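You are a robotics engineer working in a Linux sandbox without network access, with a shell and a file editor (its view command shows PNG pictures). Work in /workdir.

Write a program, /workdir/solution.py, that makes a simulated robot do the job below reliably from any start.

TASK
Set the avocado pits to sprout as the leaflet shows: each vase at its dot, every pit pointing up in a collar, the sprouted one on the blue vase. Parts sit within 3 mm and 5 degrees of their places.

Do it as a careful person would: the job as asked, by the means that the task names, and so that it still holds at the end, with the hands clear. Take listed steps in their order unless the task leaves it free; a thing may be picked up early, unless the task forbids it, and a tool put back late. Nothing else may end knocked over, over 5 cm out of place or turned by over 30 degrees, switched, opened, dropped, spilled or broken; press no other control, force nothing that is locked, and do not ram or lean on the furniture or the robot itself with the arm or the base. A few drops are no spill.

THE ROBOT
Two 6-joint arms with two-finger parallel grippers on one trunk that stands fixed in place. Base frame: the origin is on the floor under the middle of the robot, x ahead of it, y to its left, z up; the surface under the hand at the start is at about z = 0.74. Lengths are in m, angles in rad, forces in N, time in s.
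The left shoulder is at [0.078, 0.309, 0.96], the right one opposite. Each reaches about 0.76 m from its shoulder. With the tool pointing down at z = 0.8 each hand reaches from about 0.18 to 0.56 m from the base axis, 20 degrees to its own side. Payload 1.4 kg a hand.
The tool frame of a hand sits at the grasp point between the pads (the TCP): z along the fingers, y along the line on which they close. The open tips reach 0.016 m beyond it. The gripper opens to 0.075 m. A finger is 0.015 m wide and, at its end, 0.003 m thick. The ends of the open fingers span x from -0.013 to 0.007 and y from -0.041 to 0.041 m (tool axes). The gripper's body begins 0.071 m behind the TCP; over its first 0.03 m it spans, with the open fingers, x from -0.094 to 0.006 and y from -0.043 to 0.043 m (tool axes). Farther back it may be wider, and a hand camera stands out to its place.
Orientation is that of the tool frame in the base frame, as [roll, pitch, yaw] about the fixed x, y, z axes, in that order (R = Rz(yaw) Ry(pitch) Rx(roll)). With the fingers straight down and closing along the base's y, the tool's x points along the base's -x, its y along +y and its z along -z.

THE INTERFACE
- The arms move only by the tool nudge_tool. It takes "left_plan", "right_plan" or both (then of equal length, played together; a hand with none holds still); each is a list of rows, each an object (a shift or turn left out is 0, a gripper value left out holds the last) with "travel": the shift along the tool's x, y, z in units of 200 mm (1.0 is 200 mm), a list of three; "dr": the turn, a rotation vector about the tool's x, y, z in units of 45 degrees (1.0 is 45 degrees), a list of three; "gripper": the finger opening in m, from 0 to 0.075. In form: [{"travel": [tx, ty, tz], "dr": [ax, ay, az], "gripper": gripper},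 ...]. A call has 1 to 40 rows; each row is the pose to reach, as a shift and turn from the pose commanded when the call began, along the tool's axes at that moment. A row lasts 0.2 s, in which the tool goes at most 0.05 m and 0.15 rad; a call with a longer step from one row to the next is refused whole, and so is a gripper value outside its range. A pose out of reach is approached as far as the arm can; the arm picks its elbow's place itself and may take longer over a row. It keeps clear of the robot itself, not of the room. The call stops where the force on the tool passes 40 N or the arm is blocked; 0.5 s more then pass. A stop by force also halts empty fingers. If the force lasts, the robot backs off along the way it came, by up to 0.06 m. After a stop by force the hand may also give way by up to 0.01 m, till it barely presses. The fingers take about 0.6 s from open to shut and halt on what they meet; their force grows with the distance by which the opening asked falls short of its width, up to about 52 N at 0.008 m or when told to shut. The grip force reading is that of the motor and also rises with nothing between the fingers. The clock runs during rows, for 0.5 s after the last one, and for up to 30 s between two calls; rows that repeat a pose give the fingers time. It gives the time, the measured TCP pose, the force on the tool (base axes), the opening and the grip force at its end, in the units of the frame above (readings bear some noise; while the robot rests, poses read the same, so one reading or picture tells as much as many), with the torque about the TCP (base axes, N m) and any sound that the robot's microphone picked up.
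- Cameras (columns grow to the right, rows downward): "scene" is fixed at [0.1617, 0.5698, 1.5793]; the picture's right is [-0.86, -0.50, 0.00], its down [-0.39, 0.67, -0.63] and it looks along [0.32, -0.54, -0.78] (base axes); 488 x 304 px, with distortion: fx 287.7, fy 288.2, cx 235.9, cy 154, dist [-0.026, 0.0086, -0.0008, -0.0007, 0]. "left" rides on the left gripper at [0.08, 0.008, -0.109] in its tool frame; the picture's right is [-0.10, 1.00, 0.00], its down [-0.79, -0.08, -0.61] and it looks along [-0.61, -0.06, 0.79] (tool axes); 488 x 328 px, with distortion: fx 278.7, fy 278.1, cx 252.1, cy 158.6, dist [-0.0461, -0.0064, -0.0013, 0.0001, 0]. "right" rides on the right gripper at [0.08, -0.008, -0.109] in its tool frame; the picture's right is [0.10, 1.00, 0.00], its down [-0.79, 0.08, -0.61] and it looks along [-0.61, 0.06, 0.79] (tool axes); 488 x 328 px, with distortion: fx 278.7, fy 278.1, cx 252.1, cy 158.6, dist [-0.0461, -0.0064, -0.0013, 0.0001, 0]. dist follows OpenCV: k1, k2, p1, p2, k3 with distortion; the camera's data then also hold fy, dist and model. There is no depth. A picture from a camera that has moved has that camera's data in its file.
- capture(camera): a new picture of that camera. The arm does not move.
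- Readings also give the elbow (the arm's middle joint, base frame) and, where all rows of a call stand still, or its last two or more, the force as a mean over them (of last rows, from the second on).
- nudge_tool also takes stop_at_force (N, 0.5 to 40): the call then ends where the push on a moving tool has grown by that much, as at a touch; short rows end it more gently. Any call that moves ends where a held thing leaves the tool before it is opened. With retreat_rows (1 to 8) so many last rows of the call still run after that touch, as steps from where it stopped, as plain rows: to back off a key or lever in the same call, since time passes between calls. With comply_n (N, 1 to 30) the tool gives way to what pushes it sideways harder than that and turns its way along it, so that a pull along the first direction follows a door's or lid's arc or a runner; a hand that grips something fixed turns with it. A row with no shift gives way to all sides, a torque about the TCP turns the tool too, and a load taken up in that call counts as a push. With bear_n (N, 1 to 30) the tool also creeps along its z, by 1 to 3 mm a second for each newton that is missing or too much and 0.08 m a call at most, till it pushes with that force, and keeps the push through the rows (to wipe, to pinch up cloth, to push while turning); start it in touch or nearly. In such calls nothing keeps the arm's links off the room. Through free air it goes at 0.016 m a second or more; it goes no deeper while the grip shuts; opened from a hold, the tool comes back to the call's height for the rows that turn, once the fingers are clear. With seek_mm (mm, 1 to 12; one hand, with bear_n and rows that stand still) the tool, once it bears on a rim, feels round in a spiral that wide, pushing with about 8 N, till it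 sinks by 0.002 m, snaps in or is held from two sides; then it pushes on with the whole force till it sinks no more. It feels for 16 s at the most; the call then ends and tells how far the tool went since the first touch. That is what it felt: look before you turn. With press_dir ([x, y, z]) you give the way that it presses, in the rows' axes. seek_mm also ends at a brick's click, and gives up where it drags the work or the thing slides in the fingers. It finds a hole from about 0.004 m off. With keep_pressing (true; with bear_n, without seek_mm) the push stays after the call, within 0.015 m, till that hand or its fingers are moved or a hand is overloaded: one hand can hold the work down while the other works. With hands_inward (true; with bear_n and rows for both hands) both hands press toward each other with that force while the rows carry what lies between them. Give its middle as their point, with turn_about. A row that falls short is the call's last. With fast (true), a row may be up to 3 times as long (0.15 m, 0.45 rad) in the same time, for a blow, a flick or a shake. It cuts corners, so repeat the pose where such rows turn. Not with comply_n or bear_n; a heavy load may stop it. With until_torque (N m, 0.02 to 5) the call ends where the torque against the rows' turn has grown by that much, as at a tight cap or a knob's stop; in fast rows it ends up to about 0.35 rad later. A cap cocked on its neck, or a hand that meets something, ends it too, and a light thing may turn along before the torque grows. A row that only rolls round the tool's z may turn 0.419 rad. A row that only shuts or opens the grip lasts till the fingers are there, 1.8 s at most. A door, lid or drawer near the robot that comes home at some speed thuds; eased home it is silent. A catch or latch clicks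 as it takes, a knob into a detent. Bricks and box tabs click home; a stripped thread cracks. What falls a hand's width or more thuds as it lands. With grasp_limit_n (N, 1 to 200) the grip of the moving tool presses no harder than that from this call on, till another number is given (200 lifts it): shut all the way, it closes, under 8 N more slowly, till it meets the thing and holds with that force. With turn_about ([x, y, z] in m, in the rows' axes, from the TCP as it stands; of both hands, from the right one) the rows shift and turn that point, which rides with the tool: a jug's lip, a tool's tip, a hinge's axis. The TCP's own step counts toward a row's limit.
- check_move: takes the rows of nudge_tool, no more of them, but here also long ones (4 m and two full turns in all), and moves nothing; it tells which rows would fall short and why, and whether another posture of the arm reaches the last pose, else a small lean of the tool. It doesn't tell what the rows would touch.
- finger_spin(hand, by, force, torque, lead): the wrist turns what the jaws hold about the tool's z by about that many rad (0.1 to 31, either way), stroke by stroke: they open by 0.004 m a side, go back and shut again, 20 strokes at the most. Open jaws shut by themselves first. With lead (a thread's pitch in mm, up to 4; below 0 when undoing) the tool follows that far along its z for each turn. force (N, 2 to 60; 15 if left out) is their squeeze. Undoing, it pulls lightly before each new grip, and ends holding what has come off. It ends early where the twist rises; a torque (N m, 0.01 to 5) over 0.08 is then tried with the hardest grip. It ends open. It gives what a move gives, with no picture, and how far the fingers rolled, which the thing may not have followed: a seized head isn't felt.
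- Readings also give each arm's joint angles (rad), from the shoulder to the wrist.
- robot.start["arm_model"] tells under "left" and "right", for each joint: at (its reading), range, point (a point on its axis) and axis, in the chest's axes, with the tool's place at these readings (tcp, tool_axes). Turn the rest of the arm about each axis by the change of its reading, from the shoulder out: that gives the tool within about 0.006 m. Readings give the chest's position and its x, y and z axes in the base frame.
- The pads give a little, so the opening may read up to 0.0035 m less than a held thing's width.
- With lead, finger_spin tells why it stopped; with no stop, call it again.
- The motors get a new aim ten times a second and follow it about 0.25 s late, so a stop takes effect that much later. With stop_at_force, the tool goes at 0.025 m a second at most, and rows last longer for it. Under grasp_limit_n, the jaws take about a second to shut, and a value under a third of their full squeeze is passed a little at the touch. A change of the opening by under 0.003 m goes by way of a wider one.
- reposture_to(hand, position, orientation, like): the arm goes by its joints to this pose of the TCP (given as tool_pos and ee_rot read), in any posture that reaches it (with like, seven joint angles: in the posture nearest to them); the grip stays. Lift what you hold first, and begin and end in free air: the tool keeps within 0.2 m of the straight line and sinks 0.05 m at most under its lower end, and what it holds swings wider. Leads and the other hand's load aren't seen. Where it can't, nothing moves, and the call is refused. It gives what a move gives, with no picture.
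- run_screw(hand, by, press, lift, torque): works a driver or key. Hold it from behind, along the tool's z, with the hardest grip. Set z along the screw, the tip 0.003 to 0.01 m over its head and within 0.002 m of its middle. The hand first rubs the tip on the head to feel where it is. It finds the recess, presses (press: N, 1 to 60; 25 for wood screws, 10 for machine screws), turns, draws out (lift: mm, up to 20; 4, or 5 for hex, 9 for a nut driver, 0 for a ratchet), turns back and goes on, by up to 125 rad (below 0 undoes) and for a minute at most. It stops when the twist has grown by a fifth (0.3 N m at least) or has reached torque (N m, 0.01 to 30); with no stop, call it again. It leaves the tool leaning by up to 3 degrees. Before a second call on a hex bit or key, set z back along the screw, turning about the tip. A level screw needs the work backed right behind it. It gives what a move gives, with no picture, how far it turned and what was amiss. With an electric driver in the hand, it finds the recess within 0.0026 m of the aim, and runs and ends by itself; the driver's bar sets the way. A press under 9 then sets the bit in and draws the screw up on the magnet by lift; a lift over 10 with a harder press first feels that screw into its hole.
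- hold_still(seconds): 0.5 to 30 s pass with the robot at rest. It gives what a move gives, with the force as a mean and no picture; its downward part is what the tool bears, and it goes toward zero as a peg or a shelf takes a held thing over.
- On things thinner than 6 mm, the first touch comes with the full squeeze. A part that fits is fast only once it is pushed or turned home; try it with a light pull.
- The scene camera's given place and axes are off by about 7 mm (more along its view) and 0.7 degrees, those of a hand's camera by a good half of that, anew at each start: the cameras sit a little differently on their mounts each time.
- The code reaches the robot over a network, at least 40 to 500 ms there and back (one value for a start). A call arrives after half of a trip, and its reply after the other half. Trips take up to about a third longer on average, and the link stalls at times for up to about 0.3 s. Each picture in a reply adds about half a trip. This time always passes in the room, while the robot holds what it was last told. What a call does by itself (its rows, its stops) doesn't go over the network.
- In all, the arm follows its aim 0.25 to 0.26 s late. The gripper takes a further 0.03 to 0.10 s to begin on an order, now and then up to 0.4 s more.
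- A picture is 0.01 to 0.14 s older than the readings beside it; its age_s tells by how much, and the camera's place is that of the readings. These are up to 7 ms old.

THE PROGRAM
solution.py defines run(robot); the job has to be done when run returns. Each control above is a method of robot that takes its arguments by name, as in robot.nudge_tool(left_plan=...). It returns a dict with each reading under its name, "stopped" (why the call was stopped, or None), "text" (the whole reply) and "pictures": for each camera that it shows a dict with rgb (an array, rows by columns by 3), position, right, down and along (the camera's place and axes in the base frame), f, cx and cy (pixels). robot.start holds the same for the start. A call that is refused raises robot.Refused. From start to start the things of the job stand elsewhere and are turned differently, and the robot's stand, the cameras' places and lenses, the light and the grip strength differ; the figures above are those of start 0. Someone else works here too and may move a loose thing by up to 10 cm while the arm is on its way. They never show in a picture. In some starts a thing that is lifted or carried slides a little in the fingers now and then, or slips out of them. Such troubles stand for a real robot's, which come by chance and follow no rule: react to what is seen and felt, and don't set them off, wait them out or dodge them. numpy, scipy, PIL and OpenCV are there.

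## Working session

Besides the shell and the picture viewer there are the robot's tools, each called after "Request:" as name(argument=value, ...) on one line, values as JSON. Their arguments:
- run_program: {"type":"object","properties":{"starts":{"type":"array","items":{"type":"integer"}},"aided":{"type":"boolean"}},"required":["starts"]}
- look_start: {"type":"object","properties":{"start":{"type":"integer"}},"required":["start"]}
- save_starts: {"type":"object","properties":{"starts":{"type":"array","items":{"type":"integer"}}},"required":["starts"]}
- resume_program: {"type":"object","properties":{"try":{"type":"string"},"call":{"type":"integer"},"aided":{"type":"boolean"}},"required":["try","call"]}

Start 0 reads:
clock: 0.0
left_tool_pos: [0.2748, 0.4394, 0.9779]
left_ee_rot: [3.133, 0.0, -3.14]
left_contact_force: [0.9, 0.1, -0.1]
left_ft_torque: [0.02, 0.02, 0.01]
left_width: 0.0751
left_grasp_force: 0.0
left_joint angles: [-0.49, 0.079, 0.0, 1.752, 1.307, 1.578, -0.489]
left_elbow: [0.0977, 0.32, 1.2225]
right_tool_pos: [0.3304, -0.216, 0.9793]
right_ee_rot: [3.136, 0.002, -3.14]
right_contact_force: [0.1, -0.4, -1.3]
right_ft_torque: [0.01, 0.01, 0.04]
right_width: 0.0748
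right_grasp_force: 0.1
right_joint angles: [0.258, 0.201, 0.0, 1.606, 1.332, 1.567, 0.257]
right_elbow: [0.1302, -0.2791, 1.2173]
chest position: [0.0, 0.0, 0.9601]
chest axes: [[1.0, 0.0, 0.0], [0.0, 1.0, 0.0], [0.0, 0.0, 1.0]]
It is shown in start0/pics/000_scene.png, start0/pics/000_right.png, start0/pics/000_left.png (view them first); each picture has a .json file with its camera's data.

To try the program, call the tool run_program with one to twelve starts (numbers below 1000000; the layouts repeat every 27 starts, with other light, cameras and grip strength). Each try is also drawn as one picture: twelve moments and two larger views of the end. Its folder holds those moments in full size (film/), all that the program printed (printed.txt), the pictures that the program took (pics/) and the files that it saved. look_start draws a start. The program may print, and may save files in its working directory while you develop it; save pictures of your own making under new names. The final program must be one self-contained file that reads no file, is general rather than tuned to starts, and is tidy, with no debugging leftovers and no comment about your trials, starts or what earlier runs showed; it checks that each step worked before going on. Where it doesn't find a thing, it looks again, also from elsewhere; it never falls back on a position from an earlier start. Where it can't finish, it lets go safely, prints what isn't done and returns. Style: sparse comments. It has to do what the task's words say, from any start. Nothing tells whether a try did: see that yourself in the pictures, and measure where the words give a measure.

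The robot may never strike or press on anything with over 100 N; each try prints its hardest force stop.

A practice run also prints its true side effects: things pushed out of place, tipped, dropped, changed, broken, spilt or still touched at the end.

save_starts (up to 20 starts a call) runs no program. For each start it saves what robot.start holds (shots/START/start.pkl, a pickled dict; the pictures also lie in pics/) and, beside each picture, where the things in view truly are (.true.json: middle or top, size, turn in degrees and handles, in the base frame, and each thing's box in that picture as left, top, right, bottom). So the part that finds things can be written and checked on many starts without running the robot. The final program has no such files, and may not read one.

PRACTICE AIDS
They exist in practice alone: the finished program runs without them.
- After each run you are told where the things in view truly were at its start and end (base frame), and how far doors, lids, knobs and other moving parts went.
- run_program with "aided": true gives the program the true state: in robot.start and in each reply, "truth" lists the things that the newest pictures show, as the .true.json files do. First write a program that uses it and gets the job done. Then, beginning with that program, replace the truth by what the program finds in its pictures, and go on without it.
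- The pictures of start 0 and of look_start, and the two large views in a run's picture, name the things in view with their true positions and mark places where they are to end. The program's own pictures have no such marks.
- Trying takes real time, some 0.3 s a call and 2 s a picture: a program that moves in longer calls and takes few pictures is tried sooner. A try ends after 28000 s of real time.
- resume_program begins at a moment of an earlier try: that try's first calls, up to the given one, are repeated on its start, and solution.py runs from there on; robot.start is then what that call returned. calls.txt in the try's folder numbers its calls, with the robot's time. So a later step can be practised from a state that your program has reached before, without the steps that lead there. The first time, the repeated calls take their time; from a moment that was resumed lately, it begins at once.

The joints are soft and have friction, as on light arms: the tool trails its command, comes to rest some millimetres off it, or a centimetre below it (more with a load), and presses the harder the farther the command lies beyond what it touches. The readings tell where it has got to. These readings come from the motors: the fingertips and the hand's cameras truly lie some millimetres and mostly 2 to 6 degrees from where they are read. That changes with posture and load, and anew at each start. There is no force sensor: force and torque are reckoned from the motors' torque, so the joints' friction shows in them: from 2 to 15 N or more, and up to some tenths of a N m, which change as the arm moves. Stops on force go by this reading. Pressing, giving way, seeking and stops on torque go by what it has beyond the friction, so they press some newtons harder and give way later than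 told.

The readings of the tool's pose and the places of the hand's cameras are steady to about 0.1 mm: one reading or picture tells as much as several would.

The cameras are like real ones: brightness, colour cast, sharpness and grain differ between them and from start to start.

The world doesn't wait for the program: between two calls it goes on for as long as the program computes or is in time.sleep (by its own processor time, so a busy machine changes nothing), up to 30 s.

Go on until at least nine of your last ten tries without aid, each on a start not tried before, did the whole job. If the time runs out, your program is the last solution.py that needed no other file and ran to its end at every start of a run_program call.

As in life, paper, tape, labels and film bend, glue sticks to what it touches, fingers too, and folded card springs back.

```bash
cd /workdir; ls -laR . | head -50; for f in start0/pics/*.json; do echo $f; cat $f; echo; done; nproc; free -g
```

```text
.:
total 16
drwxr-xr-x  4 agent agent 4096 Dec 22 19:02 .
drwxr-xr-x 22 root  root  4096 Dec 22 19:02 ..
drwxr-xr-x  2 agent agent 4096 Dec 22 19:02 pics
drwxr-xr-x  3 agent agent 4096 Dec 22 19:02 start0

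./pics:
total 8
drwxr-xr-x 2 agent agent 4096 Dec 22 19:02 .
drwxr-xr-x 4 agent agent 4096 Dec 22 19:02 ..

./start0:
total 12
drwxr-xr-x 3 agent agent 4096 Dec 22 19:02 .
drwxr-xr-x 4 agent agent 4096 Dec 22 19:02 ..
drwxr-xr-x 2 agent agent 4096 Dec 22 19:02 pics

./start0/pics:
total 624
drwxr-xr-x 2 agent agent   4096 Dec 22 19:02 .
drwxr-xr-x 3 agent agent   4096 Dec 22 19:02 ..
-rw-r--r-- 1 agent agent    279 Jan  1  1970 000_left.json
-rw-r--r-- 1 agent agent 202449 Jan  1  1970 000_left.png
-rw-r--r-- 1 agent agent    277 Jan  1  1970 000_right.json
-rw-r--r-- 1 agent agent 197403 Jan  1  1970 000_right.png
-rw-r--r-- 1 agent agent    278 Jan  1  1970 000_scene.json
-rw-r--r-- 1 agent agent 212389 Jan  1  1970 000_scene.png
start0/pics/000_left.json
{"position": [0.1935, 0.4467, 1.0862], "right": [0.0959, 0.9953, 0.0069], "down": [0.7892, -0.0803, 0.6089], "along": [0.6067, -0.0529, -0.7932], "f": 278.7, "cx": 252.1, "cy": 158.6, "fy": 278.1, "dist": [-0.0461, -0.0064, -0.0013, 0.0001, 0], "model": "radial", "age_s": 0.025}
start0/pics/000_right.json
{"position": [0.2498, -0.2241, 1.0888], "right": [-0.0995, 0.995, 0.0043], "down": [0.788, 0.0762, 0.6109], "along": [0.6076, 0.0642, -0.7917], "f": 278.7, "cx": 252.1, "cy": 158.6, "fy": 278.1, "dist": [-0.0461, -0.0064, -0.0013, 0.0001, 0], "model": "radial", "age_s": 0.019}
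start0/pics/000_scene.json
{"position": [0.1617, 0.5698, 1.5793], "right": [-0.8638, -0.5038, 0.0], "down": [-0.3918, 0.6717, -0.6288], "along": [0.3168, -0.5432, -0.7776], "f": 287.7, "cx": 235.9, "cy": 154.0, "fy": 288.2, "dist": [-0.026, 0.0086, -0.0008, -0.0007, 0], "model": "radial", "age_s": 0.047}
2
               total        used        free      shared  buff/cache   available
Mem:               3           0           3           0           0           3
Swap:              0           0           0
```

View /workdir/start0/pics/000_scene.png

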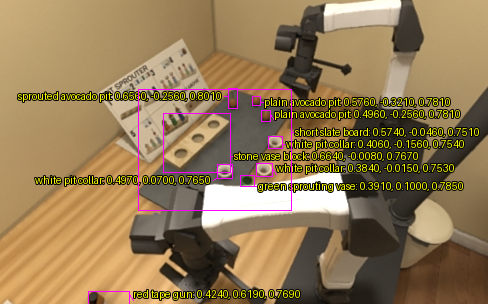

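View /workdir/start0/pics/000_right.png

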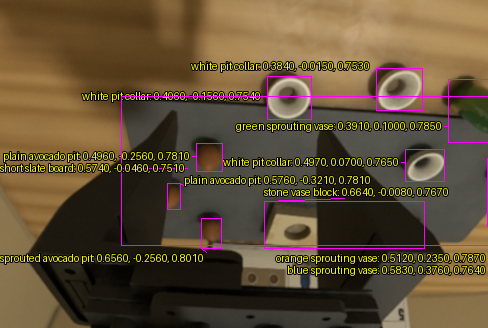

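View /workdir/start0/pics/000_left.png

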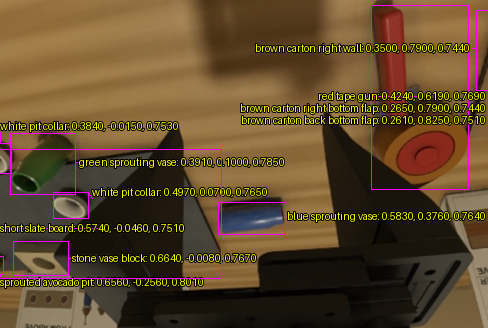

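Request:
save_starts(starts=[0,1,2,3,4,5,6,7,8,9,10,11,12,13,14,15,16,17,18,19])

```text
shots/0: start.pkl, pics/000_scene.true.json, pics/000_right.true.json, pics/000_left.true.json
shots/1: start.pkl, pics/000_scene.true.json, pics/000_right.true.json, pics/000_left.true.json
shots/2: start.pkl, pics/000_scene.true.json, pics/000_right.true.json, pics/000_left.true.json
shots/3: start.pkl, pics/000_scene.true.json, pics/000_right.true.json, pics/000_left.true.json
shots/4: start.pkl, pics/000_scene.true.json, pics/000_right.true.json, pics/000_left.true.json
shots/5: start.pkl, pics/000_scene.true.json, pics/000_right.true.json, pics/000_left.true.json
shots/6: start.pkl, pics/000_scene.true.json, pics/000_right.true.json, pics/000_left.true.json
shots/7: start.pkl, pics/000_scene.true.json, pics/000_right.true.json, pics/000_left.true.json
shots/8: start.pkl, pics/000_scene.true.json, pics/000_right.true.json, pics/000_left.true.json
shots/9: start.pkl, pics/000_scene.true.json, pics/000_right.true.json, pics/000_left.true.json
shots/10: start.pkl, pics/000_scene.true.json, pics/000_right.true.json, pics/000_left.true.json
shots/11: start.pkl, pics/000_scene.true.json, pics/000_right.true.json, pics/000_left.true.json
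shots/12: start.pkl, pics/000_scene.true.json, pics/000_right.true.json, pics/000_left.true.json
shots/13: start.pkl, pics/000_scene.true.json, pics/000_right.true.json, pics/000_left.true.json
shots/14: start.pkl, pics/000_scene.true.json, pics/000_right.true.json, pics/000_left.true.json
shots/15: start.pkl, pics/000_scene.true.json, pics/000_right.true.json, pics/000_left.true.json
shots/16: start.pkl, pics/000_scene.true.json, pics/000_right.true.json, pics/000_left.true.json
shots/17: start.pkl, pics/000_scene.true.json, pics/000_right.true.json, pics/000_left.true.json
shots/18: start.pkl, pics/000_scene.true.json, pics/000_right.true.json, pics/000_left.true.json
shots/19: start.pkl, pics/000_scene.true.json, pics/000_right.true.json, pics/000_left.true.json
```

Request:
save_starts(starts=[20,21,22,23,24,25,26])

```text
shots/20: start.pkl, pics/000_scene.true.json, pics/000_right.true.json, pics/000_left.true.json
shots/21: start.pkl, pics/000_scene.true.json, pics/000_right.true.json, pics/000_left.true.json
shots/22: start.pkl, pics/000_scene.true.json, pics/000_right.true.json, pics/000_left.true.json
shots/23: start.pkl, pics/000_scene.true.json, pics/000_right.true.json, pics/000_left.true.json
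shots/24: start.pkl, pics/000_scene.true.json, pics/000_right.true.json, pics/000_left.true.json
shots/25: start.pkl, pics/000_scene.true.json, pics/000_right.true.json, pics/000_left.true.json
shots/26: start.pkl, pics/000_scene.true.json, pics/000_right.true.json, pics/000_left.true.json
```

```bash
cd /workdir; ls shots/0 shots/0/pics; cat shots/0/pics/000_scene.true.json; python3 -c "
import pickle
s=pickle.load(open('shots/0/start.pkl','rb'))
for k,v in s.items():
    if k=='pictures':
        for c,p in v.items(): print(c,{a:(b if a!='rgb' else b.shape) for a,b in p.items()})
    else: print(k,':',v)
"; python3 -c "import cv2,scipy,numpy,sys;print(cv2.__version__,scipy.__version__,numpy.__version__,sys.version)"; pip list 2>/dev/null
```

```text
shots/0:
pics
start.pkl

shots/0/pics:
000_left.json
000_left.png
000_left.true.json
000_right.json
000_right.png
000_right.true.json
000_scene.json
000_scene.png
000_scene.true.json
{"time_s": 0.0, "things": [{"name": "stone vase block", "centre": [0.664, -0.008, 0.767], "size": [0.29, 0.084, 0.03], "yaw": 84.0, "tilt": 0, "foot_top_z": [0.752, 0.782], "box": [163, 113, 230, 172]}, {"name": "orange sprouting vase", "centre": [0.512, 0.235, 0.787], "size": [0.047, 0.047, 0.07], "yaw": 92.0, "tilt": 0, "foot_top_z": [0.752, 0.822]}, {"name": "white pit collar", "centre": [0.497, 0.07, 0.765], "size": [0.054, 0.053, 0.026], "yaw": -23.0, "tilt": 0, "foot_top_z": [0.752, 0.778], "box": [217, 164, 232, 178]}, {"name": "plain avocado pit", "centre": [0.496, -0.256, 0.781], "size": [0.036, 0.036, 0.044], "yaw": -90.0, "tilt": 1, "foot_top_z": [0.758, 0.803], "box": [261, 110, 270, 121]}, {"name": "green sprouting vase", "centre": [0.391, 0.1, 0.785], "size": [0.047, 0.047, 0.09], "yaw": 157.0, "tilt": 0, "foot_top_z": [0.74, 0.83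], "box": [240, 175, 254, 186]}, {"name": "white pit collar", "centre": [0.384, -0.015, 0.753], "size": [0.054, 0.053, 0.026], "yaw": -131.0, "tilt": 0, "foot_top_z": [0.74, 0.766], "box": [256, 163, 272, 176]}, {"name": "plain avocado pit", "centre": [0.576, -0.321, 0.781], "size": [0.036, 0.036, 0.044], "yaw": -90.0, "tilt": 1, "foot_top_z": [0.758, 0.803], "box": [252, 96, 260, 105]}, {"name": "blue sprouting vase", "centre": [0.583, 0.376, 0.764], "size": [0.047, 0.047, 0.11], "yaw": -178.0, "tilt": 90, "foot_top_z": [0.73, 0.797]}, {"name": "white pit collar", "centre": [0.406, -0.156, 0.754], "size": [0.054, 0.053, 0.026], "yaw": -19.0, "tilt": 4, "foot_top_z": [0.739, 0.769], "box": [268, 136, 282, 148]}, {"name": "sprouted avocado pit", "centre": [0.656, -0.256, 0.801], "size": [0.036, 0.036, 0.085], "yaw": -90.0, "tilt": 1, "foot_top_z": [0.758, 0.844], "box": [228, 88, 237, 108]}, {"name": "red tape gun", "centre": [0.424, 0.619, 0.769], "size": [0.307, 0.125, 0.058], "yaw": 10.0, "tilt": 0, "foot_top_z": [0.74, 0.798], "handles": [[0.335, 0.586, 0.769]], "box": [88, 291, 129, 316]}, {"name": "short slate board", "centre": [0.574, -0.046, 0.751], "size": [0.66, 0.3, 0.022], "yaw": -90.0, "tilt": 0, "foot_top_z": [0.74, 0.762], "box": [138, 89, 291, 210]}, {"name": "brown carton right bottom flap", "centre": [0.265, 0.79, 0.744], "handles": [[0.235, 0.814, 0.744]], "moves": "turns", "axis": [0.0, 1.0, -0.03], "pivot": [0.303, 0.79, 0.744], "now": -0.0, "shut_open": [90.0, 0.0]}, {"name": "brown carton right wall", "centre": [0.35, 0.79, 0.744], "moves": "turns", "axis": [-1.0, 0.0, 0.0], "pivot": [0.35, 0.865, 0.743], "now": 2.0, "shut_open": [90.0, 0.0]}, {"name": "brown carton back bottom flap", "centre": [0.261, 0.825, 0.751], "handles": [[0.231, 0.789, 0.751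]], "moves": "turns", "axis": [0.0, -1.0, 0.0], "pivot": [0.299, 0.825, 0.751], "now": 0.0, "shut_open": [90.0, 0.0]}]}stopped : None
text : clock: 0.0
left_tool_pos: [0.2748, 0.4394, 0.9779]
left_ee_rot: [3.133, 0.0, -3.14]
left_contact_force: [0.9, 0.1, -0.1]
left_ft_torque: [0.02, 0.02, 0.01]
left_width: 0.0751
left_grasp_force: 0.0
left_joint angles: [-0.49, 0.079, 0.0, 1.752, 1.307, 1.578, -0.489]
left_elbow: [0.0977, 0.32, 1.2225]
right_tool_pos: [0.3304, -0.216, 0.9793]
right_ee_rot: [3.136, 0.002, -3.14]
right_contact_force: [0.1, -0.4, -1.3]
right_ft_torque: [0.01, 0.01, 0.04]
right_width: 0.0748
right_grasp_force: 0.1
right_joint angles: [0.258, 0.201, 0.0, 1.606, 1.332, 1.567, 0.257]
right_elbow: [0.1302, -0.2791, 1.2173]
chest position: [0.0, 0.0, 0.9601]
chest axes: [[1.0, 0.0, 0.0], [0.0, 1.0, 0.0], [0.0, 0.0, 1.0]]
clock : 0.0
left_tool_pos : [0.2748, 0.4394, 0.9779]
left_ee_rot : [3.133, 0.0, -3.14]
left_contact_force : [0.9, 0.1, -0.1]
left_ft_torque : [0.02, 0.02, 0.01]
left_width : 0.0751
left_grasp_force : 0.0
left_joint angles : [-0.49, 0.079, 0.0, 1.752, 1.307, 1.578, -0.489]
left_elbow : [0.0977, 0.32, 1.2225]
right_tool_pos : [0.3304, -0.216, 0.9793]
right_ee_rot : [3.136, 0.002, -3.14]
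right_contact_force : [0.1, -0.4, -1.3]
right_ft_torque : [0.01, 0.01, 0.04]
right_width : 0.0748
right_grasp_force : 0.1
right_joint angles : [0.258, 0.201, 0.0, 1.606, 1.332, 1.567, 0.257]
right_elbow : [0.1302, -0.2791, 1.2173]
chest position : [0.0, 0.0, 0.9601]
chest axes : [[1.0, 0.0, 0.0], [0.0, 1.0, 0.0], [0.0, 0.0, 1.0]]
scene {'position': array([0.1617, 0.5698, 1.5793]), 'right': array([-0.8638, -0.5038,  0.    ]), 'down': array([-0.3918,  0.6717, -0.6288]), 'along': array([ 0.3168, -0.5432, -0.7776]), 'f': 287.7, 'cx': 235.9, 'cy': 154.0, 'fy': 288.2, 'dist': array([-0.026 ,  0.0086, -0.0008, -0.0007,  0.    ]), 'model': 'radial', 'age_s': 0.047, 'rgb': (304, 488, 3)}
right {'position': array([ 0.2498, -0.2241,  1.0888]), 'right': array([-0.0995,  0.995 ,  0.0043]), 'down': array([0.788 , 0.0762, 0.6109]), 'along': array([ 0.6076,  0.0642, -0.7917]), 'f': 278.7, 'cx': 252.1, 'cy': 158.6, 'fy': 278.1, 'dist': array([-0.0461, -0.0064, -0.0013,  0.0001,  0.    ]), 'model': 'radial', 'age_s': 0.019, 'rgb': (328, 488, 3)}
left {'position': array([0.1935, 0.4467, 1.0862]), 'right': array([0.0959, 0.9953, 0.0069]), 'down': array([ 0.7892, -0.0803,  0.6089]), 'along': array([ 0.6067, -0.0529, -0.7932]), 'f': 278.7, 'cx': 252.1, 'cy': 158.6, 'fy': 278.1, 'dist': array([-0.0461, -0.0064, -0.0013,  0.0001,  0.    ]), 'model': 'radial', 'age_s': 0.025, 'rgb': (328, 488, 3)}
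arm_model : {'left': {'at': [-0.49026, 0.07854, 0.0, 1.75266, 1.30655, 1.57778, -0.48817], 'range': [[-2.58309, 3.01942], [-1.53589, 2.05949], [0.0, 0.0], [0.03491, 3.05433], [-1.53589, 1.53589], [0.03491, 3.10669], [-2.05949, 2.05949]], 'point': [[0.06, 0.3, -0.0409], [0.0777, 0.3094, 0.0], [0.0777, 0.3094, 0.0], [0.0959, 0.3191, 0.2632], [0.3184, 0.4379, 0.2581], [0.3535, 0.4566, 0.1842], [0.3186, 0.4383, 0.1488]], 'axis': [[0.0, 0.0, -1.0], [-0.4709, 0.8822, 0.0], [0.0, 0.0, 0.0], [-0.4709, 0.8822, 0.0], [-0.4709, 0.8822, 0.0], [0.8822, 0.4709, 0.0038], [0.0, -0.008, 1.0]], 'slides': [False, False, False, False, False, False, False], 'tcp': [0.2747, 0.4393, 0.0178], 'tool_axes': [[-1.0, -0.0022, -0.0001], [-0.0022, 1.0, 0.008], [0.0, 0.008, -1.0]]}, 'right': {'at': [0.25901, 0.20089, 0.0, 1.60623, 1.33221, 1.56678, 0.25674], 'range': [[-2.58309, 3.01942], [-1.53589, 2.05949], [0.0, 0.0], [0.03491, 3.05433], [-1.53589, 1.53589], [0.03491, 3.10669], [-2.05949, 2.05949]], 'point': [[0.06, -0.3, -0.0409], [0.0793, -0.2949, 0.0], [0.0793, -0.2949, 0.0], [0.1303, -0.2814, 0.2587], [0.3741, -0.2167, 0.2597], [0.4124, -0.2066, 0.1858], [0.3743, -0.2166, 0.1504]], 'axis': [[0.0, 0.0, 1.0], [-0.2562, 0.9666, 0.0], [0.0, 0.0, 0.0], [-0.2562, 0.9666, 0.0], [-0.2562, 0.9666, 0.0], [-0.9666, -0.2562, -0.0023], [0.0012, 0.0045, -1.0]], 'slides': [False, False, False, False, False, False, False], 'tcp': [0.3304, -0.2161, 0.0193], 'tool_axes': [[-1.0, -0.0023, -0.0012], [-0.0023, 1.0, 0.0045], [0.0012, 0.0045, -1.0]]}}
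4.12.0 1.16.1 2.3.5 3.13.15 (main, Aug  5 2026, 12:25:43) [GCC 15.3.0]
```

```bash
cd /workdir; mkdir -p v; cat > util.py <<'E'
import pickle, numpy as np, cv2, json
def load(s): return pickle.load(open(f'/workdir/shots/{s}/start.pkl','rb'))
def truth(s):
    out=[]
    for c in ['scene','left','right']:
        for t in json.load(open(f'/workdir/shots/{s}/pics/000_{c}.true.json'))['things']:
            if not any(o['name']==t['name'] and o.get('centre')==t.get('centre') for o in out): out.append(t)
    return out
def save(n,im,k=1):
    if k!=1: im=cv2.resize(im,None,fx=k,fy=k,interpolation=cv2.INTER_CUBIC)
    cv2.imwrite('/workdir/v/'+n+'.png',im[...,::-1])
E
python3 -c "
from util import *
s=load(0); P=s.get('pictures',s)
save('a',P['scene']['rgb'],3)
save('b',P['scene']['rgb'][30:220,90:310],6)
for i in range(27):
    print(i)
    for t in sorted(truth(i),key=lambda t:t['name']):
        if any(w in t['name'] for w in ['vase','pit','board']): print('   ',t['name'],t['centre'],t.get('size'),t.get('yaw'),t.get('tilt'))
    print('   other:',[t['name'] for t in truth(i) if not any(w in t['name'] for w in ['vase','pit','board'])])
" > truths.txt; head -120 truths.txt
```

```text
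0
    blue sprouting vase [0.583, 0.376, 0.764] [0.047, 0.047, 0.11] -178.0 90
    green sprouting vase [0.391, 0.1, 0.785] [0.047, 0.047, 0.09] 157.0 0
    orange sprouting vase [0.512, 0.235, 0.787] [0.047, 0.047, 0.07] 92.0 0
    plain avocado pit [0.496, -0.256, 0.781] [0.036, 0.036, 0.044] -90.0 1
    plain avocado pit [0.576, -0.321, 0.781] [0.036, 0.036, 0.044] -90.0 1
    short slate board [0.574, -0.046, 0.751] [0.66, 0.3, 0.022] -90.0 0
    sprouted avocado pit [0.656, -0.256, 0.801] [0.036, 0.036, 0.085] -90.0 1
    stone vase block [0.664, -0.008, 0.767] [0.29, 0.084, 0.03] 84.0 0
    white pit collar [0.497, 0.07, 0.765] [0.054, 0.053, 0.026] -23.0 0
    white pit collar [0.384, -0.015, 0.753] [0.054, 0.053, 0.026] -131.0 0
    white pit collar [0.406, -0.156, 0.754] [0.054, 0.053, 0.026] -19.0 4
   other: ['red tape gun', 'brown carton right bottom flap', 'brown carton right wall', 'brown carton back bottom flap']
1
    blue sprouting vase [0.636, 0.34, 0.807] [0.047, 0.047, 0.11] 8.0 0
    green sprouting vase [0.378, 0.271, 0.797] [0.047, 0.047, 0.09] -34.0 0
    orange sprouting vase [0.549, 0.345, 0.787] [0.047, 0.047, 0.07] -116.0 0
    plain avocado pit [0.426, -0.148, 0.781] [0.036, 0.036, 0.044] -91.0 1
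    plain avocado pit [0.505, -0.214, 0.781] [0.036, 0.036, 0.044] -91.0 1
    short slate board [0.509, 0.061, 0.751] [0.66, 0.3, 0.022] -91.0 0
    sprouted avocado pit [0.587, -0.15, 0.801] [0.036, 0.036, 0.085] -91.0 1
    stone vase block [0.539, 0.061, 0.767] [0.29, 0.084, 0.03] -91.0 0
    white pit collar [0.383, 0.157, 0.765] [0.054, 0.053, 0.026] -3.0 0
    white pit collar [0.446, 0.038, 0.765] [0.054, 0.053, 0.026] -120.0 0
    white pit collar [0.34, -0.048, 0.754] [0.054, 0.053, 0.026] 128.0 4
   other: []
2
    blue sprouting vase [0.609, 0.363, 0.807] [0.047, 0.047, 0.11] 170.0 0
    green sprouting vase [0.391, 0.24, 0.797] [0.047, 0.047, 0.09] 26.0 0
    orange sprouting vase [0.496, 0.314, 0.787] [0.047, 0.047, 0.07] 180.0 0
    plain avocado pit [0.438, -0.17, 0.781] [0.036, 0.036, 0.044] -90.0 1
    plain avocado pit [0.517, -0.235, 0.781] [0.036, 0.036, 0.044] -90.0 1
    short slate board [0.518, 0.04, 0.751] [0.66, 0.3, 0.022] -90.0 0
    sprouted avocado pit [0.598, -0.17, 0.801] [0.036, 0.036, 0.085] -90.0 1
    stone vase block [0.557, 0.124, 0.767] [0.29, 0.084, 0.03] 97.0 0
    white pit collar [0.352, 0.095, 0.754] [0.054, 0.053, 0.026] -40.0 4
    white pit collar [0.448, 0.047, 0.765] [0.054, 0.053, 0.026] 30.0 0
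    white pit collar [0.335, -0.013, 0.753] [0.054, 0.053, 0.026] 105.0 0
   other: []
3
    blue sprouting vase [0.757, 0.346, 0.764] [0.047, 0.047, 0.11] -91.0 90
    green sprouting vase [0.501, 0.312, 0.797] [0.047, 0.047, 0.09] 55.0 0
    orange sprouting vase [0.482, 0.449, 0.764] [0.047, 0.047, 0.07] 7.0 90
    plain avocado pit [0.445, -0.16, 0.781] [0.036, 0.036, 0.044] -90.0 1
    plain avocado pit [0.525, -0.225, 0.781] [0.036, 0.036, 0.044] -90.0 1
    short slate board [0.525, 0.05, 0.751] [0.66, 0.3, 0.022] -90.0 0
    sprouted avocado pit [0.606, -0.16, 0.801] [0.036, 0.036, 0.085] -90.0 1
    stone vase block [0.591, 0.084, 0.767] [0.29, 0.084, 0.03] -101.0 0
    white pit collar [0.384, 0.161, 0.765] [0.054, 0.053, 0.026] 50.0 0
    white pit collar [0.471, 0.043, 0.765] [0.054, 0.053, 0.026] 169.0 0
    white pit collar [0.437, -0.078, 0.765] [0.054, 0.053, 0.026] -143.0 0
   other: []
4
    blue sprouting vase [0.6, 0.281, 0.807] [0.047, 0.047, 0.11] 94.0 0
    green sprouting vase [0.336, 0.211, 0.785] [0.047, 0.047, 0.09] 151.0 0
    orange sprouting vase [0.505, 0.344, 0.787] [0.047, 0.047, 0.07] 65.0 0
    plain avocado pit [0.445, -0.16, 0.781] [0.036, 0.036, 0.044] -90.0 1
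    plain avocado pit [0.525, -0.225, 0.781] [0.036, 0.036, 0.044] -90.0 1
    sprouted avocado pit [0.606, -0.16, 0.801] [0.036, 0.036, 0.085] -90.0 1
    stone vase block [0.62, 0.035, 0.767] [0.29, 0.084, 0.03] -86.0 0
    white pit collar [0.438, 0.126, 0.765] [0.054, 0.053, 0.026] -102.0 0
    white pit collar [0.379, 0.013, 0.765] [0.054, 0.053, 0.026] 20.0 0
    white pit collar [0.471, -0.085, 0.765] [0.054, 0.053, 0.026] -132.0 0
   other: ['red tape gun']
5
    blue sprouting vase [0.658, 0.243, 0.807] [0.047, 0.047, 0.11] 6.0 0
    green sprouting vase [0.452, 0.182, 0.797] [0.047, 0.047, 0.09] 94.0 0
    orange sprouting vase [0.538, 0.236, 0.787] [0.047, 0.047, 0.07] 103.0 0
    plain avocado pit [0.496, -0.26, 0.781] [0.036, 0.036, 0.044] -90.0 1
    plain avocado pit [0.576, -0.325, 0.781] [0.036, 0.036, 0.044] -90.0 1
    short slate board [0.575, -0.05, 0.751] [0.66, 0.3, 0.022] -90.0 0
    sprouted avocado pit [0.656, -0.26, 0.801] [0.036, 0.036, 0.085] -90.0 1
    stone vase block [0.605, -0.05, 0.767] [0.29, 0.084, 0.03] -90.0 0
    white pit collar [0.401, 0.061, 0.753] [0.054, 0.053, 0.026] 12.0 0
    white pit collar [0.429, -0.063, 0.765] [0.054, 0.053, 0.026] 129.0 0
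    white pit collar [0.409, -0.169, 0.759] [0.054, 0.053, 0.026] -23.0 50
   other: []
6
    blue sprouting vase [0.592, 0.462, 0.764] [0.047, 0.047, 0.11] -177.0 90
    green sprouting vase [0.441, 0.24, 0.797] [0.047, 0.047, 0.09] -90.0 0
    orange sprouting vase [0.513, 0.41, 0.775] [0.047, 0.047, 0.07] 89.0 0
    plain avocado pit [0.444, -0.165, 0.781] [0.036, 0.036, 0.044] -91.0 1
    plain avocado pit [0.523, -0.231, 0.781] [0.036, 0.036, 0.044] -91.0 1
    short slate board [0.525, 0.044, 0.751] [0.66, 0.3, 0.022] -90.0 0
    sprouted avocado pit [0.604, -0.166, 0.801] [0.036, 0.036, 0.085] -91.0 1
    stone vase block [0.555, 0.044, 0.767] [0.29, 0.084, 0.03] -90.0 0
    white pit collar [0.359, 0.22, 0.758] [0.054, 0.053, 0.026] 130.0 28
    white pit collar [0.386, 0.048, 0.765] [0.054, 0.053, 0.026] -172.0 0
    white pit collar [0.462, -0.05, 0.765] [0.054, 0.053, 0.026] -126.0 0
   other: ['red tape gun']
7
    blue sprouting vase [0.647, 0.409, 0.763] [0.047, 0.047, 0.11] 179.0 90
    green sprouting vase [0.423, 0.226, 0.797] [0.047, 0.047, 0.09] -46.0 0
    orange sprouting vase [0.51, 0.293, 0.787] [0.047, 0.047, 0.07] 127.0 0
    plain avocado pit [0.445, -0.21, 0.781] [0.036, 0.036, 0.044] -90.0 1
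    plain avocado pit [0.525, -0.275, 0.781] [0.036, 0.036, 0.044] -90.0 1
    short slate board [0.525, 0.0, 0.751] [0.66, 0.3, 0.022] -90.0 0
    sprouted avocado pit [0.606, -0.21, 0.801] [0.036, 0.036, 0.085] -90.0 1
    stone vase block [0.546, 0.033, 0.767] [0.29, 0.084, 0.03] 88.0 0
    white pit collar [0.378, 0.118, 0.765] [0.054, 0.053, 0.026] -38.0 0
    white pit collar [0.38, 0.028, 0.765] [0.054, 0.053, 0.026] 58.0 0
    white pit collar [0.335, -0.071, 0.753] [0.054, 0.053, 0.026] -168.0 0
   other: []
8
    blue sprouting vase [0.621, 0.522, 0.764] [0.047, 0.047, 0.11] 5.0 90
    green sprouting vase [0.44, 0.295, 0.797] [0.047, 0.047, 0.09] -90.0 0
    orange sprouting vase [0.5, 0.418, 0.787] [0.047, 0.047, 0.07] 92.0 0
    plain avocado pit [0.445, -0.11, 0.781] [0.036, 0.036, 0.044] -90.0 1
    plain avocado pit [0.525, -0.175, 0.781] [0.036, 0.036, 0.044] -90.0 1
    short slate board [0.525, 0.1, 0.751] [0.66, 0.3, 0.022] -90.0 0
    sprouted avocado pit [0.606, -0.11, 0.801] [0.036, 0.036, 0.085] -90.0 1
    stone vase block [0.583, 0.16, 0.767] [0.29, 0.084, 0.03] 95.0 0
    white pit collar [0.359, 0.259, 0.759] [0.054, 0.053, 0.026] 76.0 50
    white pit collar [0.354, 0.14, 0.759] [0.054, 0.053, 0.026] 151.0 50
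    white pit collar [0.459, -0.001, 0.765] [0.054, 0.053, 0.026] 141.0 0
   other: []
9
    blue sprouting vase [0.626, 0.232, 0.807] [0.047, 0.047, 0.11] 142.0 0
    green sprouting vase [0.405, 0.216, 0.797] [0.047, 0.047, 0.09] 99.0 0
    orange sprouting vase [0.491, 0.271, 0.787] [0.047, 0.047, 0.07] -122.0 0
```

View /workdir/v/b.png

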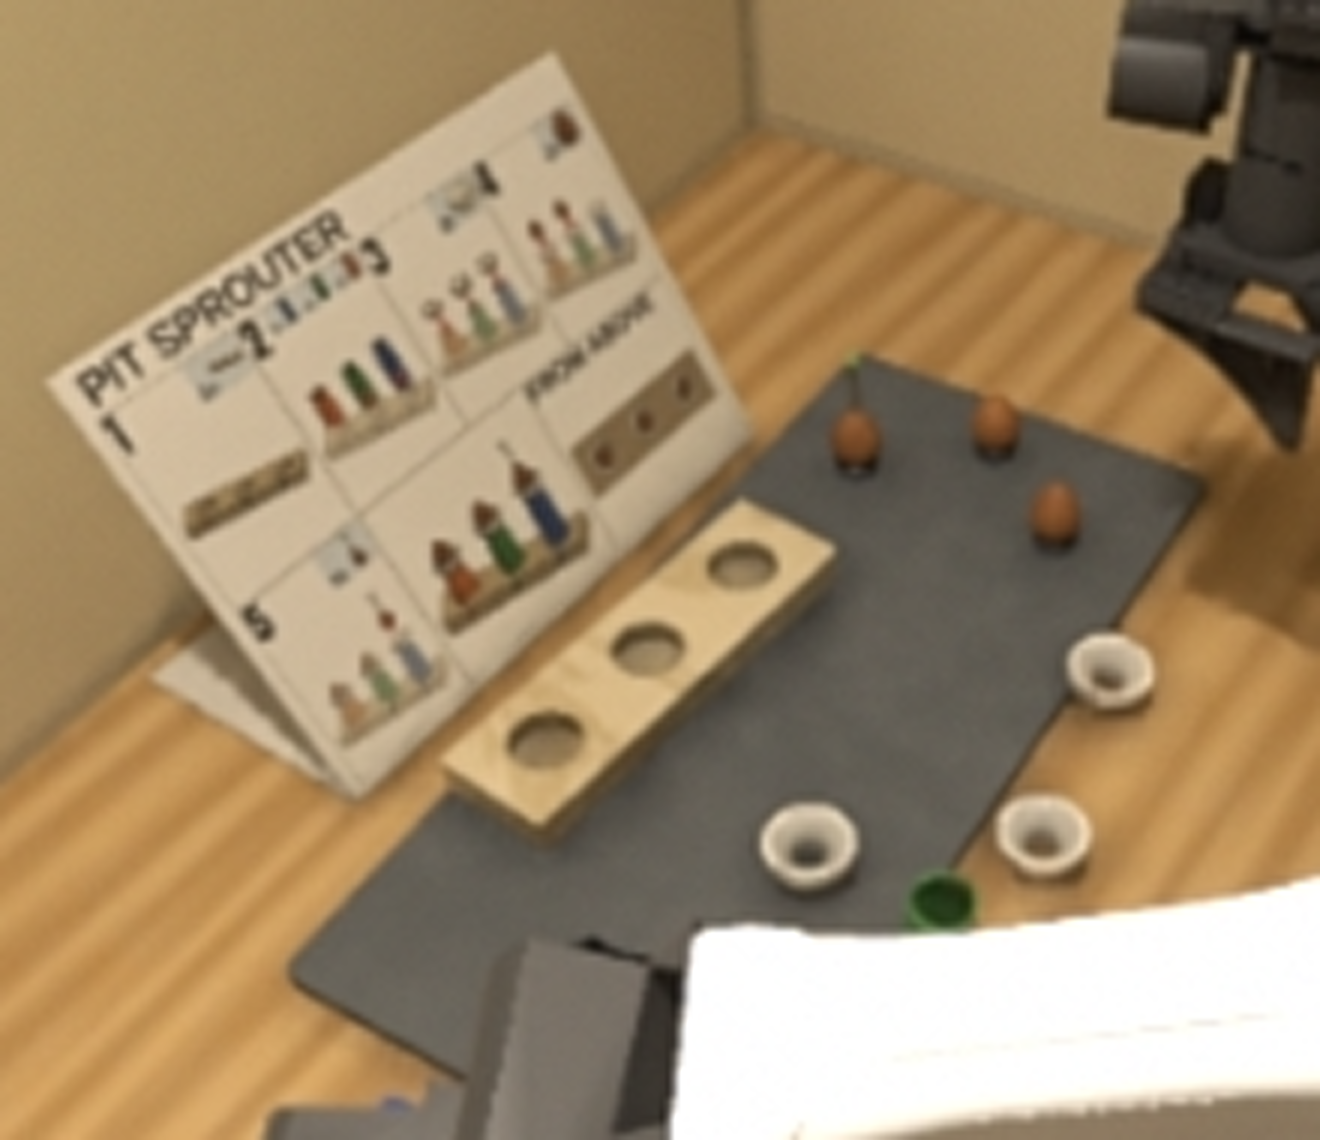

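```bash
cd /workdir; sed -n '120,400p' truths.txt | sed 's/\[0.047, 0.047, [0-9.]*\]//; s/\[0.036, 0.036, [0-9.]*\]//; s/\[0.054, 0.053, 0.026\]//; s/sprouting //; s/avocado //' | grep -v 'plain pit' ; python3 -c "
from util import *
for g in range(3):
    ims=[]
    for i in range(9*g,9*g+9):
        s=load(i); P=s.get('pictures',s); im=P['scene']['rgb']; 
        if im.shape!=(304,488,3): print(i,im.shape); im=cv2.resize(im,(488,304))
        im=im.copy(); cv2.putText(im,str(i),(5,20),0,0.7,(255,0,0),2); ims.append(im)
    save(f'g{g}',np.vstack([np.hstack(ims[3*r:3*r+3]) for r in range(3)]),1.3)
"
```

```text
    orange vase [0.491, 0.271, 0.787]  -122.0 0
    short slate board [0.514, 0.0, 0.751] [0.66, 0.3, 0.022] -92.0 0
    sprouted pit [0.589, -0.212, 0.801]  -92.0 1
    stone vase block [0.566, -0.029, 0.767] [0.29, 0.084, 0.03] -66.0 0
    white pit collar [0.334, 0.027, 0.753]  126.0 0
    white pit collar [0.424, 0.003, 0.765]  -92.0 0
    white pit collar [0.369, -0.118, 0.765]  27.0 0
   other: []
10
    blue vase [0.653, 0.354, 0.807]  103.0 0
    green vase [0.481, 0.251, 0.797]  -166.0 0
    orange vase [0.525, 0.32, 0.787]  -90.0 0
    short slate board [0.525, 0.05, 0.751] [0.66, 0.3, 0.022] -90.0 0
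    sprouted pit [0.606, -0.16, 0.801]  -90.0 1
    stone vase block [0.625, 0.095, 0.767] [0.29, 0.084, 0.03] -85.0 0
    white pit collar [0.461, 0.088, 0.765]  -171.0 0
    white pit collar [0.356, 0.041, 0.759]  23.0 50
    white pit collar [0.45, -0.089, 0.765]  -80.0 0
   other: []
11
    blue vase [0.557, 0.4, 0.795]  108.0 0
    green vase [0.373, 0.293, 0.797]  9.0 0
    orange vase [0.486, 0.352, 0.787]  172.0 0
    short slate board [0.508, 0.044, 0.751] [0.66, 0.3, 0.022] -92.0 0
    sprouted pit [0.583, -0.168, 0.801]  -92.0 1
    stone vase block [0.543, 0.121, 0.767] [0.29, 0.084, 0.03] -95.0 0
    white pit collar [0.374, 0.179, 0.765]  88.0 0
    white pit collar [0.338, 0.016, 0.754]  136.0 4
    white pit collar [0.424, -0.004, 0.765]  69.0 0
   other: []
12
    blue vase [0.589, 0.368, 0.807]  -44.0 0
    green vase [0.382, 0.293, 0.797]  135.0 0
    orange vase [0.509, 0.348, 0.787]  160.0 0
    sprouted pit [0.606, -0.16, 0.801]  -90.0 1
    stone vase block [0.578, 0.115, 0.767] [0.29, 0.084, 0.03] -106.0 0
    white pit collar [0.397, 0.202, 0.765]  47.0 0
    white pit collar [0.403, 0.078, 0.765]  -139.0 0
    white pit collar [0.343, -0.076, 0.753]  -10.0 0
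   other: ['red tape gun']
13
    blue vase [0.683, 0.261, 0.807]  171.0 0
    green vase [0.452, 0.196, 0.797]  -150.0 0
    orange vase [0.521, 0.289, 0.787]  86.0 0
    sprouted pit [0.656, -0.21, 0.801]  -90.0 1
    stone vase block [0.63, -0.002, 0.767] [0.29, 0.084, 0.03] 110.0 0
    white pit collar [0.496, 0.107, 0.765]  103.0 0
    white pit collar [0.388, 0.034, 0.753]  -54.0 0
    white pit collar [0.389, -0.124, 0.753]  4.0 0
   other: ['red tape gun']
14
    blue vase [0.579, 0.365, 0.795]  -153.0 0
    green vase [0.469, 0.203, 0.797]  -168.0 0
    orange vase [0.525, 0.27, 0.787]  -90.0 0
    sprouted pit [0.606, -0.21, 0.801]  -90.0 1
    stone vase block [0.558, -0.018, 0.767] [0.29, 0.084, 0.03] 96.0 0
    white pit collar [0.343, 0.138, 0.753]  67.0 0
    white pit collar [0.435, 0.033, 0.765]  47.0 0
    white pit collar [0.42, -0.093, 0.765]  169.0 0
   other: ['red tape gun', 'brown carton right wall', 'brown carton right bottom flap']
15
    blue vase [0.759, 0.28, 0.764]  -94.0 90
    green vase [0.428, 0.214, 0.797]  133.0 0
    orange vase [0.571, 0.375, 0.787]  21.0 0
    sprouted pit [0.606, -0.16, 0.801]  -90.0 1
    stone vase block [0.555, 0.05, 0.767] [0.29, 0.084, 0.03] -90.0 0
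    white pit collar [0.435, 0.14, 0.765]  -90.0 0
    white pit collar [0.349, 0.119, 0.753]  -104.0 0
    white pit collar [0.399, -0.027, 0.765]  162.0 0
   other: ['red tape gun']
16
    blue vase [0.69, 0.297, 0.791]  116.0 50
    green vase [0.376, 0.209, 0.797]  107.0 0
    orange vase [0.526, 0.273, 0.787]  -149.0 0
    short slate board [0.506, 0.01, 0.751] [0.66, 0.3, 0.022] -87.0 0
    sprouted pit [0.598, -0.195, 0.801]  -87.0 1
    stone vase block [0.552, -0.01, 0.767] [0.29, 0.084, 0.03] -100.0 0
    white pit collar [0.424, 0.115, 0.765]  178.0 0
    white pit collar [0.318, 0.054, 0.753]  -106.0 0
    white pit collar [0.377, -0.103, 0.765]  -164.0 0
   other: []
17
    blue vase [0.587, 0.404, 0.795]  -166.0 0
    green vase [0.447, 0.284, 0.797]  66.0 0
    orange vase [0.528, 0.3, 0.787]  58.0 0
    sprouted pit [0.606, -0.16, 0.801]  -90.0 1
    stone vase block [0.555, 0.05, 0.767] [0.29, 0.084, 0.03] -90.0 0
    white pit collar [0.357, 0.147, 0.759]  155.0 50
    white pit collar [0.414, 0.007, 0.765]  7.0 0
    white pit collar [0.34, -0.021, 0.753]  83.0 0
   other: ['red tape gun']
18
    blue vase [0.633, 0.371, 0.807]  -64.0 0
    green vase [0.43, 0.206, 0.797]  153.0 0
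    orange vase [0.51, 0.261, 0.787]  -39.0 0
    sprouted pit [0.606, -0.16, 0.801]  -90.0 1
    stone vase block [0.555, 0.05, 0.767] [0.29, 0.084, 0.03] -90.0 0
    white pit collar [0.345, 0.186, 0.753]  -145.0 0
    white pit collar [0.411, 0.088, 0.765]  23.0 0
    white pit collar [0.356, -0.072, 0.759]  83.0 50
   other: ['red tape gun']
19
    blue vase [0.615, 0.318, 0.807]  -91.0 0
    green vase [0.452, 0.279, 0.797]  144.0 0
    orange vase [0.572, 0.444, 0.764]  -177.0 90
    sprouted pit [0.6, -0.162, 0.801]  -91.0 1
    stone vase block [0.595, 0.092, 0.767] [0.29, 0.084, 0.03] -78.0 0
    white pit collar [0.338, 0.222, 0.753]  -33.0 0
    white pit collar [0.391, 0.115, 0.765]  -80.0 0
    white pit collar [0.403, -0.028, 0.765]  -154.0 0
   other: ['red tape gun']
20
    blue vase [0.554, 0.404, 0.795]  133.0 0
    green vase [0.31, 0.306, 0.764]  -91.0 90
    orange vase [0.525, 0.32, 0.787]  -90.0 0
    sprouted pit [0.606, -0.16, 0.801]  -90.0 1
    stone vase block [0.621, 0.102, 0.767] [0.29, 0.084, 0.03] -90.0 0
    white pit collar [0.454, 0.228, 0.765]  96.0 0
    white pit collar [0.46, 0.054, 0.765]  143.0 0
    white pit collar [0.418, -0.027, 0.765]  -6.0 0
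   other: ['red tape gun']
21
    blue vase [0.565, 0.377, 0.807]  -25.0 0
    green vase [0.381, 0.345, 0.797]  105.0 0
    orange vase [0.503, 0.469, 0.787]  -64.0 0
    short slate board [0.525, 0.15, 0.751] [0.66, 0.3, 0.022] -90.0 0
    sprouted pit [0.606, -0.06, 0.801]  -90.0 1
    stone vase block [0.555, 0.15, 0.767] [0.29, 0.084, 0.03] -90.0 0
    white pit collar [0.336, 0.24, 0.753]  89.0 0
    white pit collar [0.379, 0.168, 0.765]  -2.0 0
    white pit collar [0.357, 0.019, 0.759]  -24.0 50
   other: []
22
    blue vase [0.612, 0.368, 0.807]  128.0 0
    green vase [0.41, 0.3, 0.797]  -111.0 0
    orange vase [0.494, 0.329, 0.787]  42.0 0
    sprouted pit [0.606, -0.16, 0.801]  -90.0 1
    stone vase block [0.612, 0.046, 0.767] [0.29, 0.084, 0.03] 79.0 0
    white pit collar [0.356, 0.184, 0.754]  -166.0 4
    white pit collar [0.386, 0.012, 0.765]  -89.0 0
    white pit collar [0.384, -0.071, 0.765]  -140.0 0
   other: ['red tape gun']
23
    blue vase [0.64, 0.34, 0.807]  134.0 0
    green vase [0.497, 0.313, 0.797]  -90.0 0
    orange vase [0.54, 0.408, 0.787]  173.0 0
    sprouted pit [0.603, -0.107, 0.801]  -90.0 1
    stone vase block [0.551, 0.103, 0.767] [0.29, 0.084, 0.03] -90.0 0
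    white pit collar [0.406, 0.227, 0.765]  165.0 0
    white pit collar [0.354, 0.052, 0.754]  -86.0 4
    white pit collar [0.432, 0.012, 0.765]  -90.0 0
   other: ['red tape gun']
24
    blue vase [0.765, 0.235, 0.764]  -91.0 90
    green vase [0.441, 0.224, 0.797]  -19.0 0
    orange vase [0.513, 0.324, 0.787]  39.0 0
    short slate board [0.525, 0.0, 0.751] [0.66, 0.3, 0.022] -90.0 0
    sprouted pit [0.606, -0.21, 0.801]  -90.0 1
    stone vase block [0.533, 0.102, 0.767] [0.29, 0.084, 0.03] 88.0 0
    white pit collar [0.404, 0.113, 0.765]  31.0 0
    white pit collar [0.435, 0.0, 0.765]  -90.0 0
    white pit collar [0.359, -0.021, 0.758]  -90.0 28
   other: []
25
    blue vase [0.598, 0.324, 0.807]  47.0 0
    green vase [0.299, 0.227, 0.764]  -94.0 90
    orange vase [0.481, 0.328, 0.787]  -69.0 0
    short slate board [0.525, 0.0, 0.751] [0.66, 0.3, 0.022] -90.0 0
    sprouted pit [0.606, -0.21, 0.801]  -90.0 1
    stone vase block [0.58, 0.058, 0.767] [0.29, 0.084, 0.03] -96.0 0
    white pit collar [0.44, 0.057, 0.765]  139.0 0
    white pit collar [0.357, 0.03, 0.754]  180.0 4
    white pit collar [0.422, -0.059, 0.765]  11.0 0
   other: []
26
    blue vase [0.749, 0.387, 0.764]  -86.0 90
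    green vase [0.493, 0.276, 0.797]  140.0 0
    orange vase [0.589, 0.408, 0.775]  -150.0 0
    short slate board [0.525, 0.05, 0.751] [0.66, 0.3, 0.022] -90.0 0
    sprouted pit [0.606, -0.16, 0.801]  -90.0 1
    stone vase block [0.555, 0.05, 0.767] [0.29, 0.084, 0.03] -90.0 0
    white pit collar [0.442, 0.162, 0.765]  -162.0 0
    white pit collar [0.354, 0.133, 0.759]  31.0 50
    white pit collar [0.448, -0.028, 0.765]  178.0 0
   other: []
```

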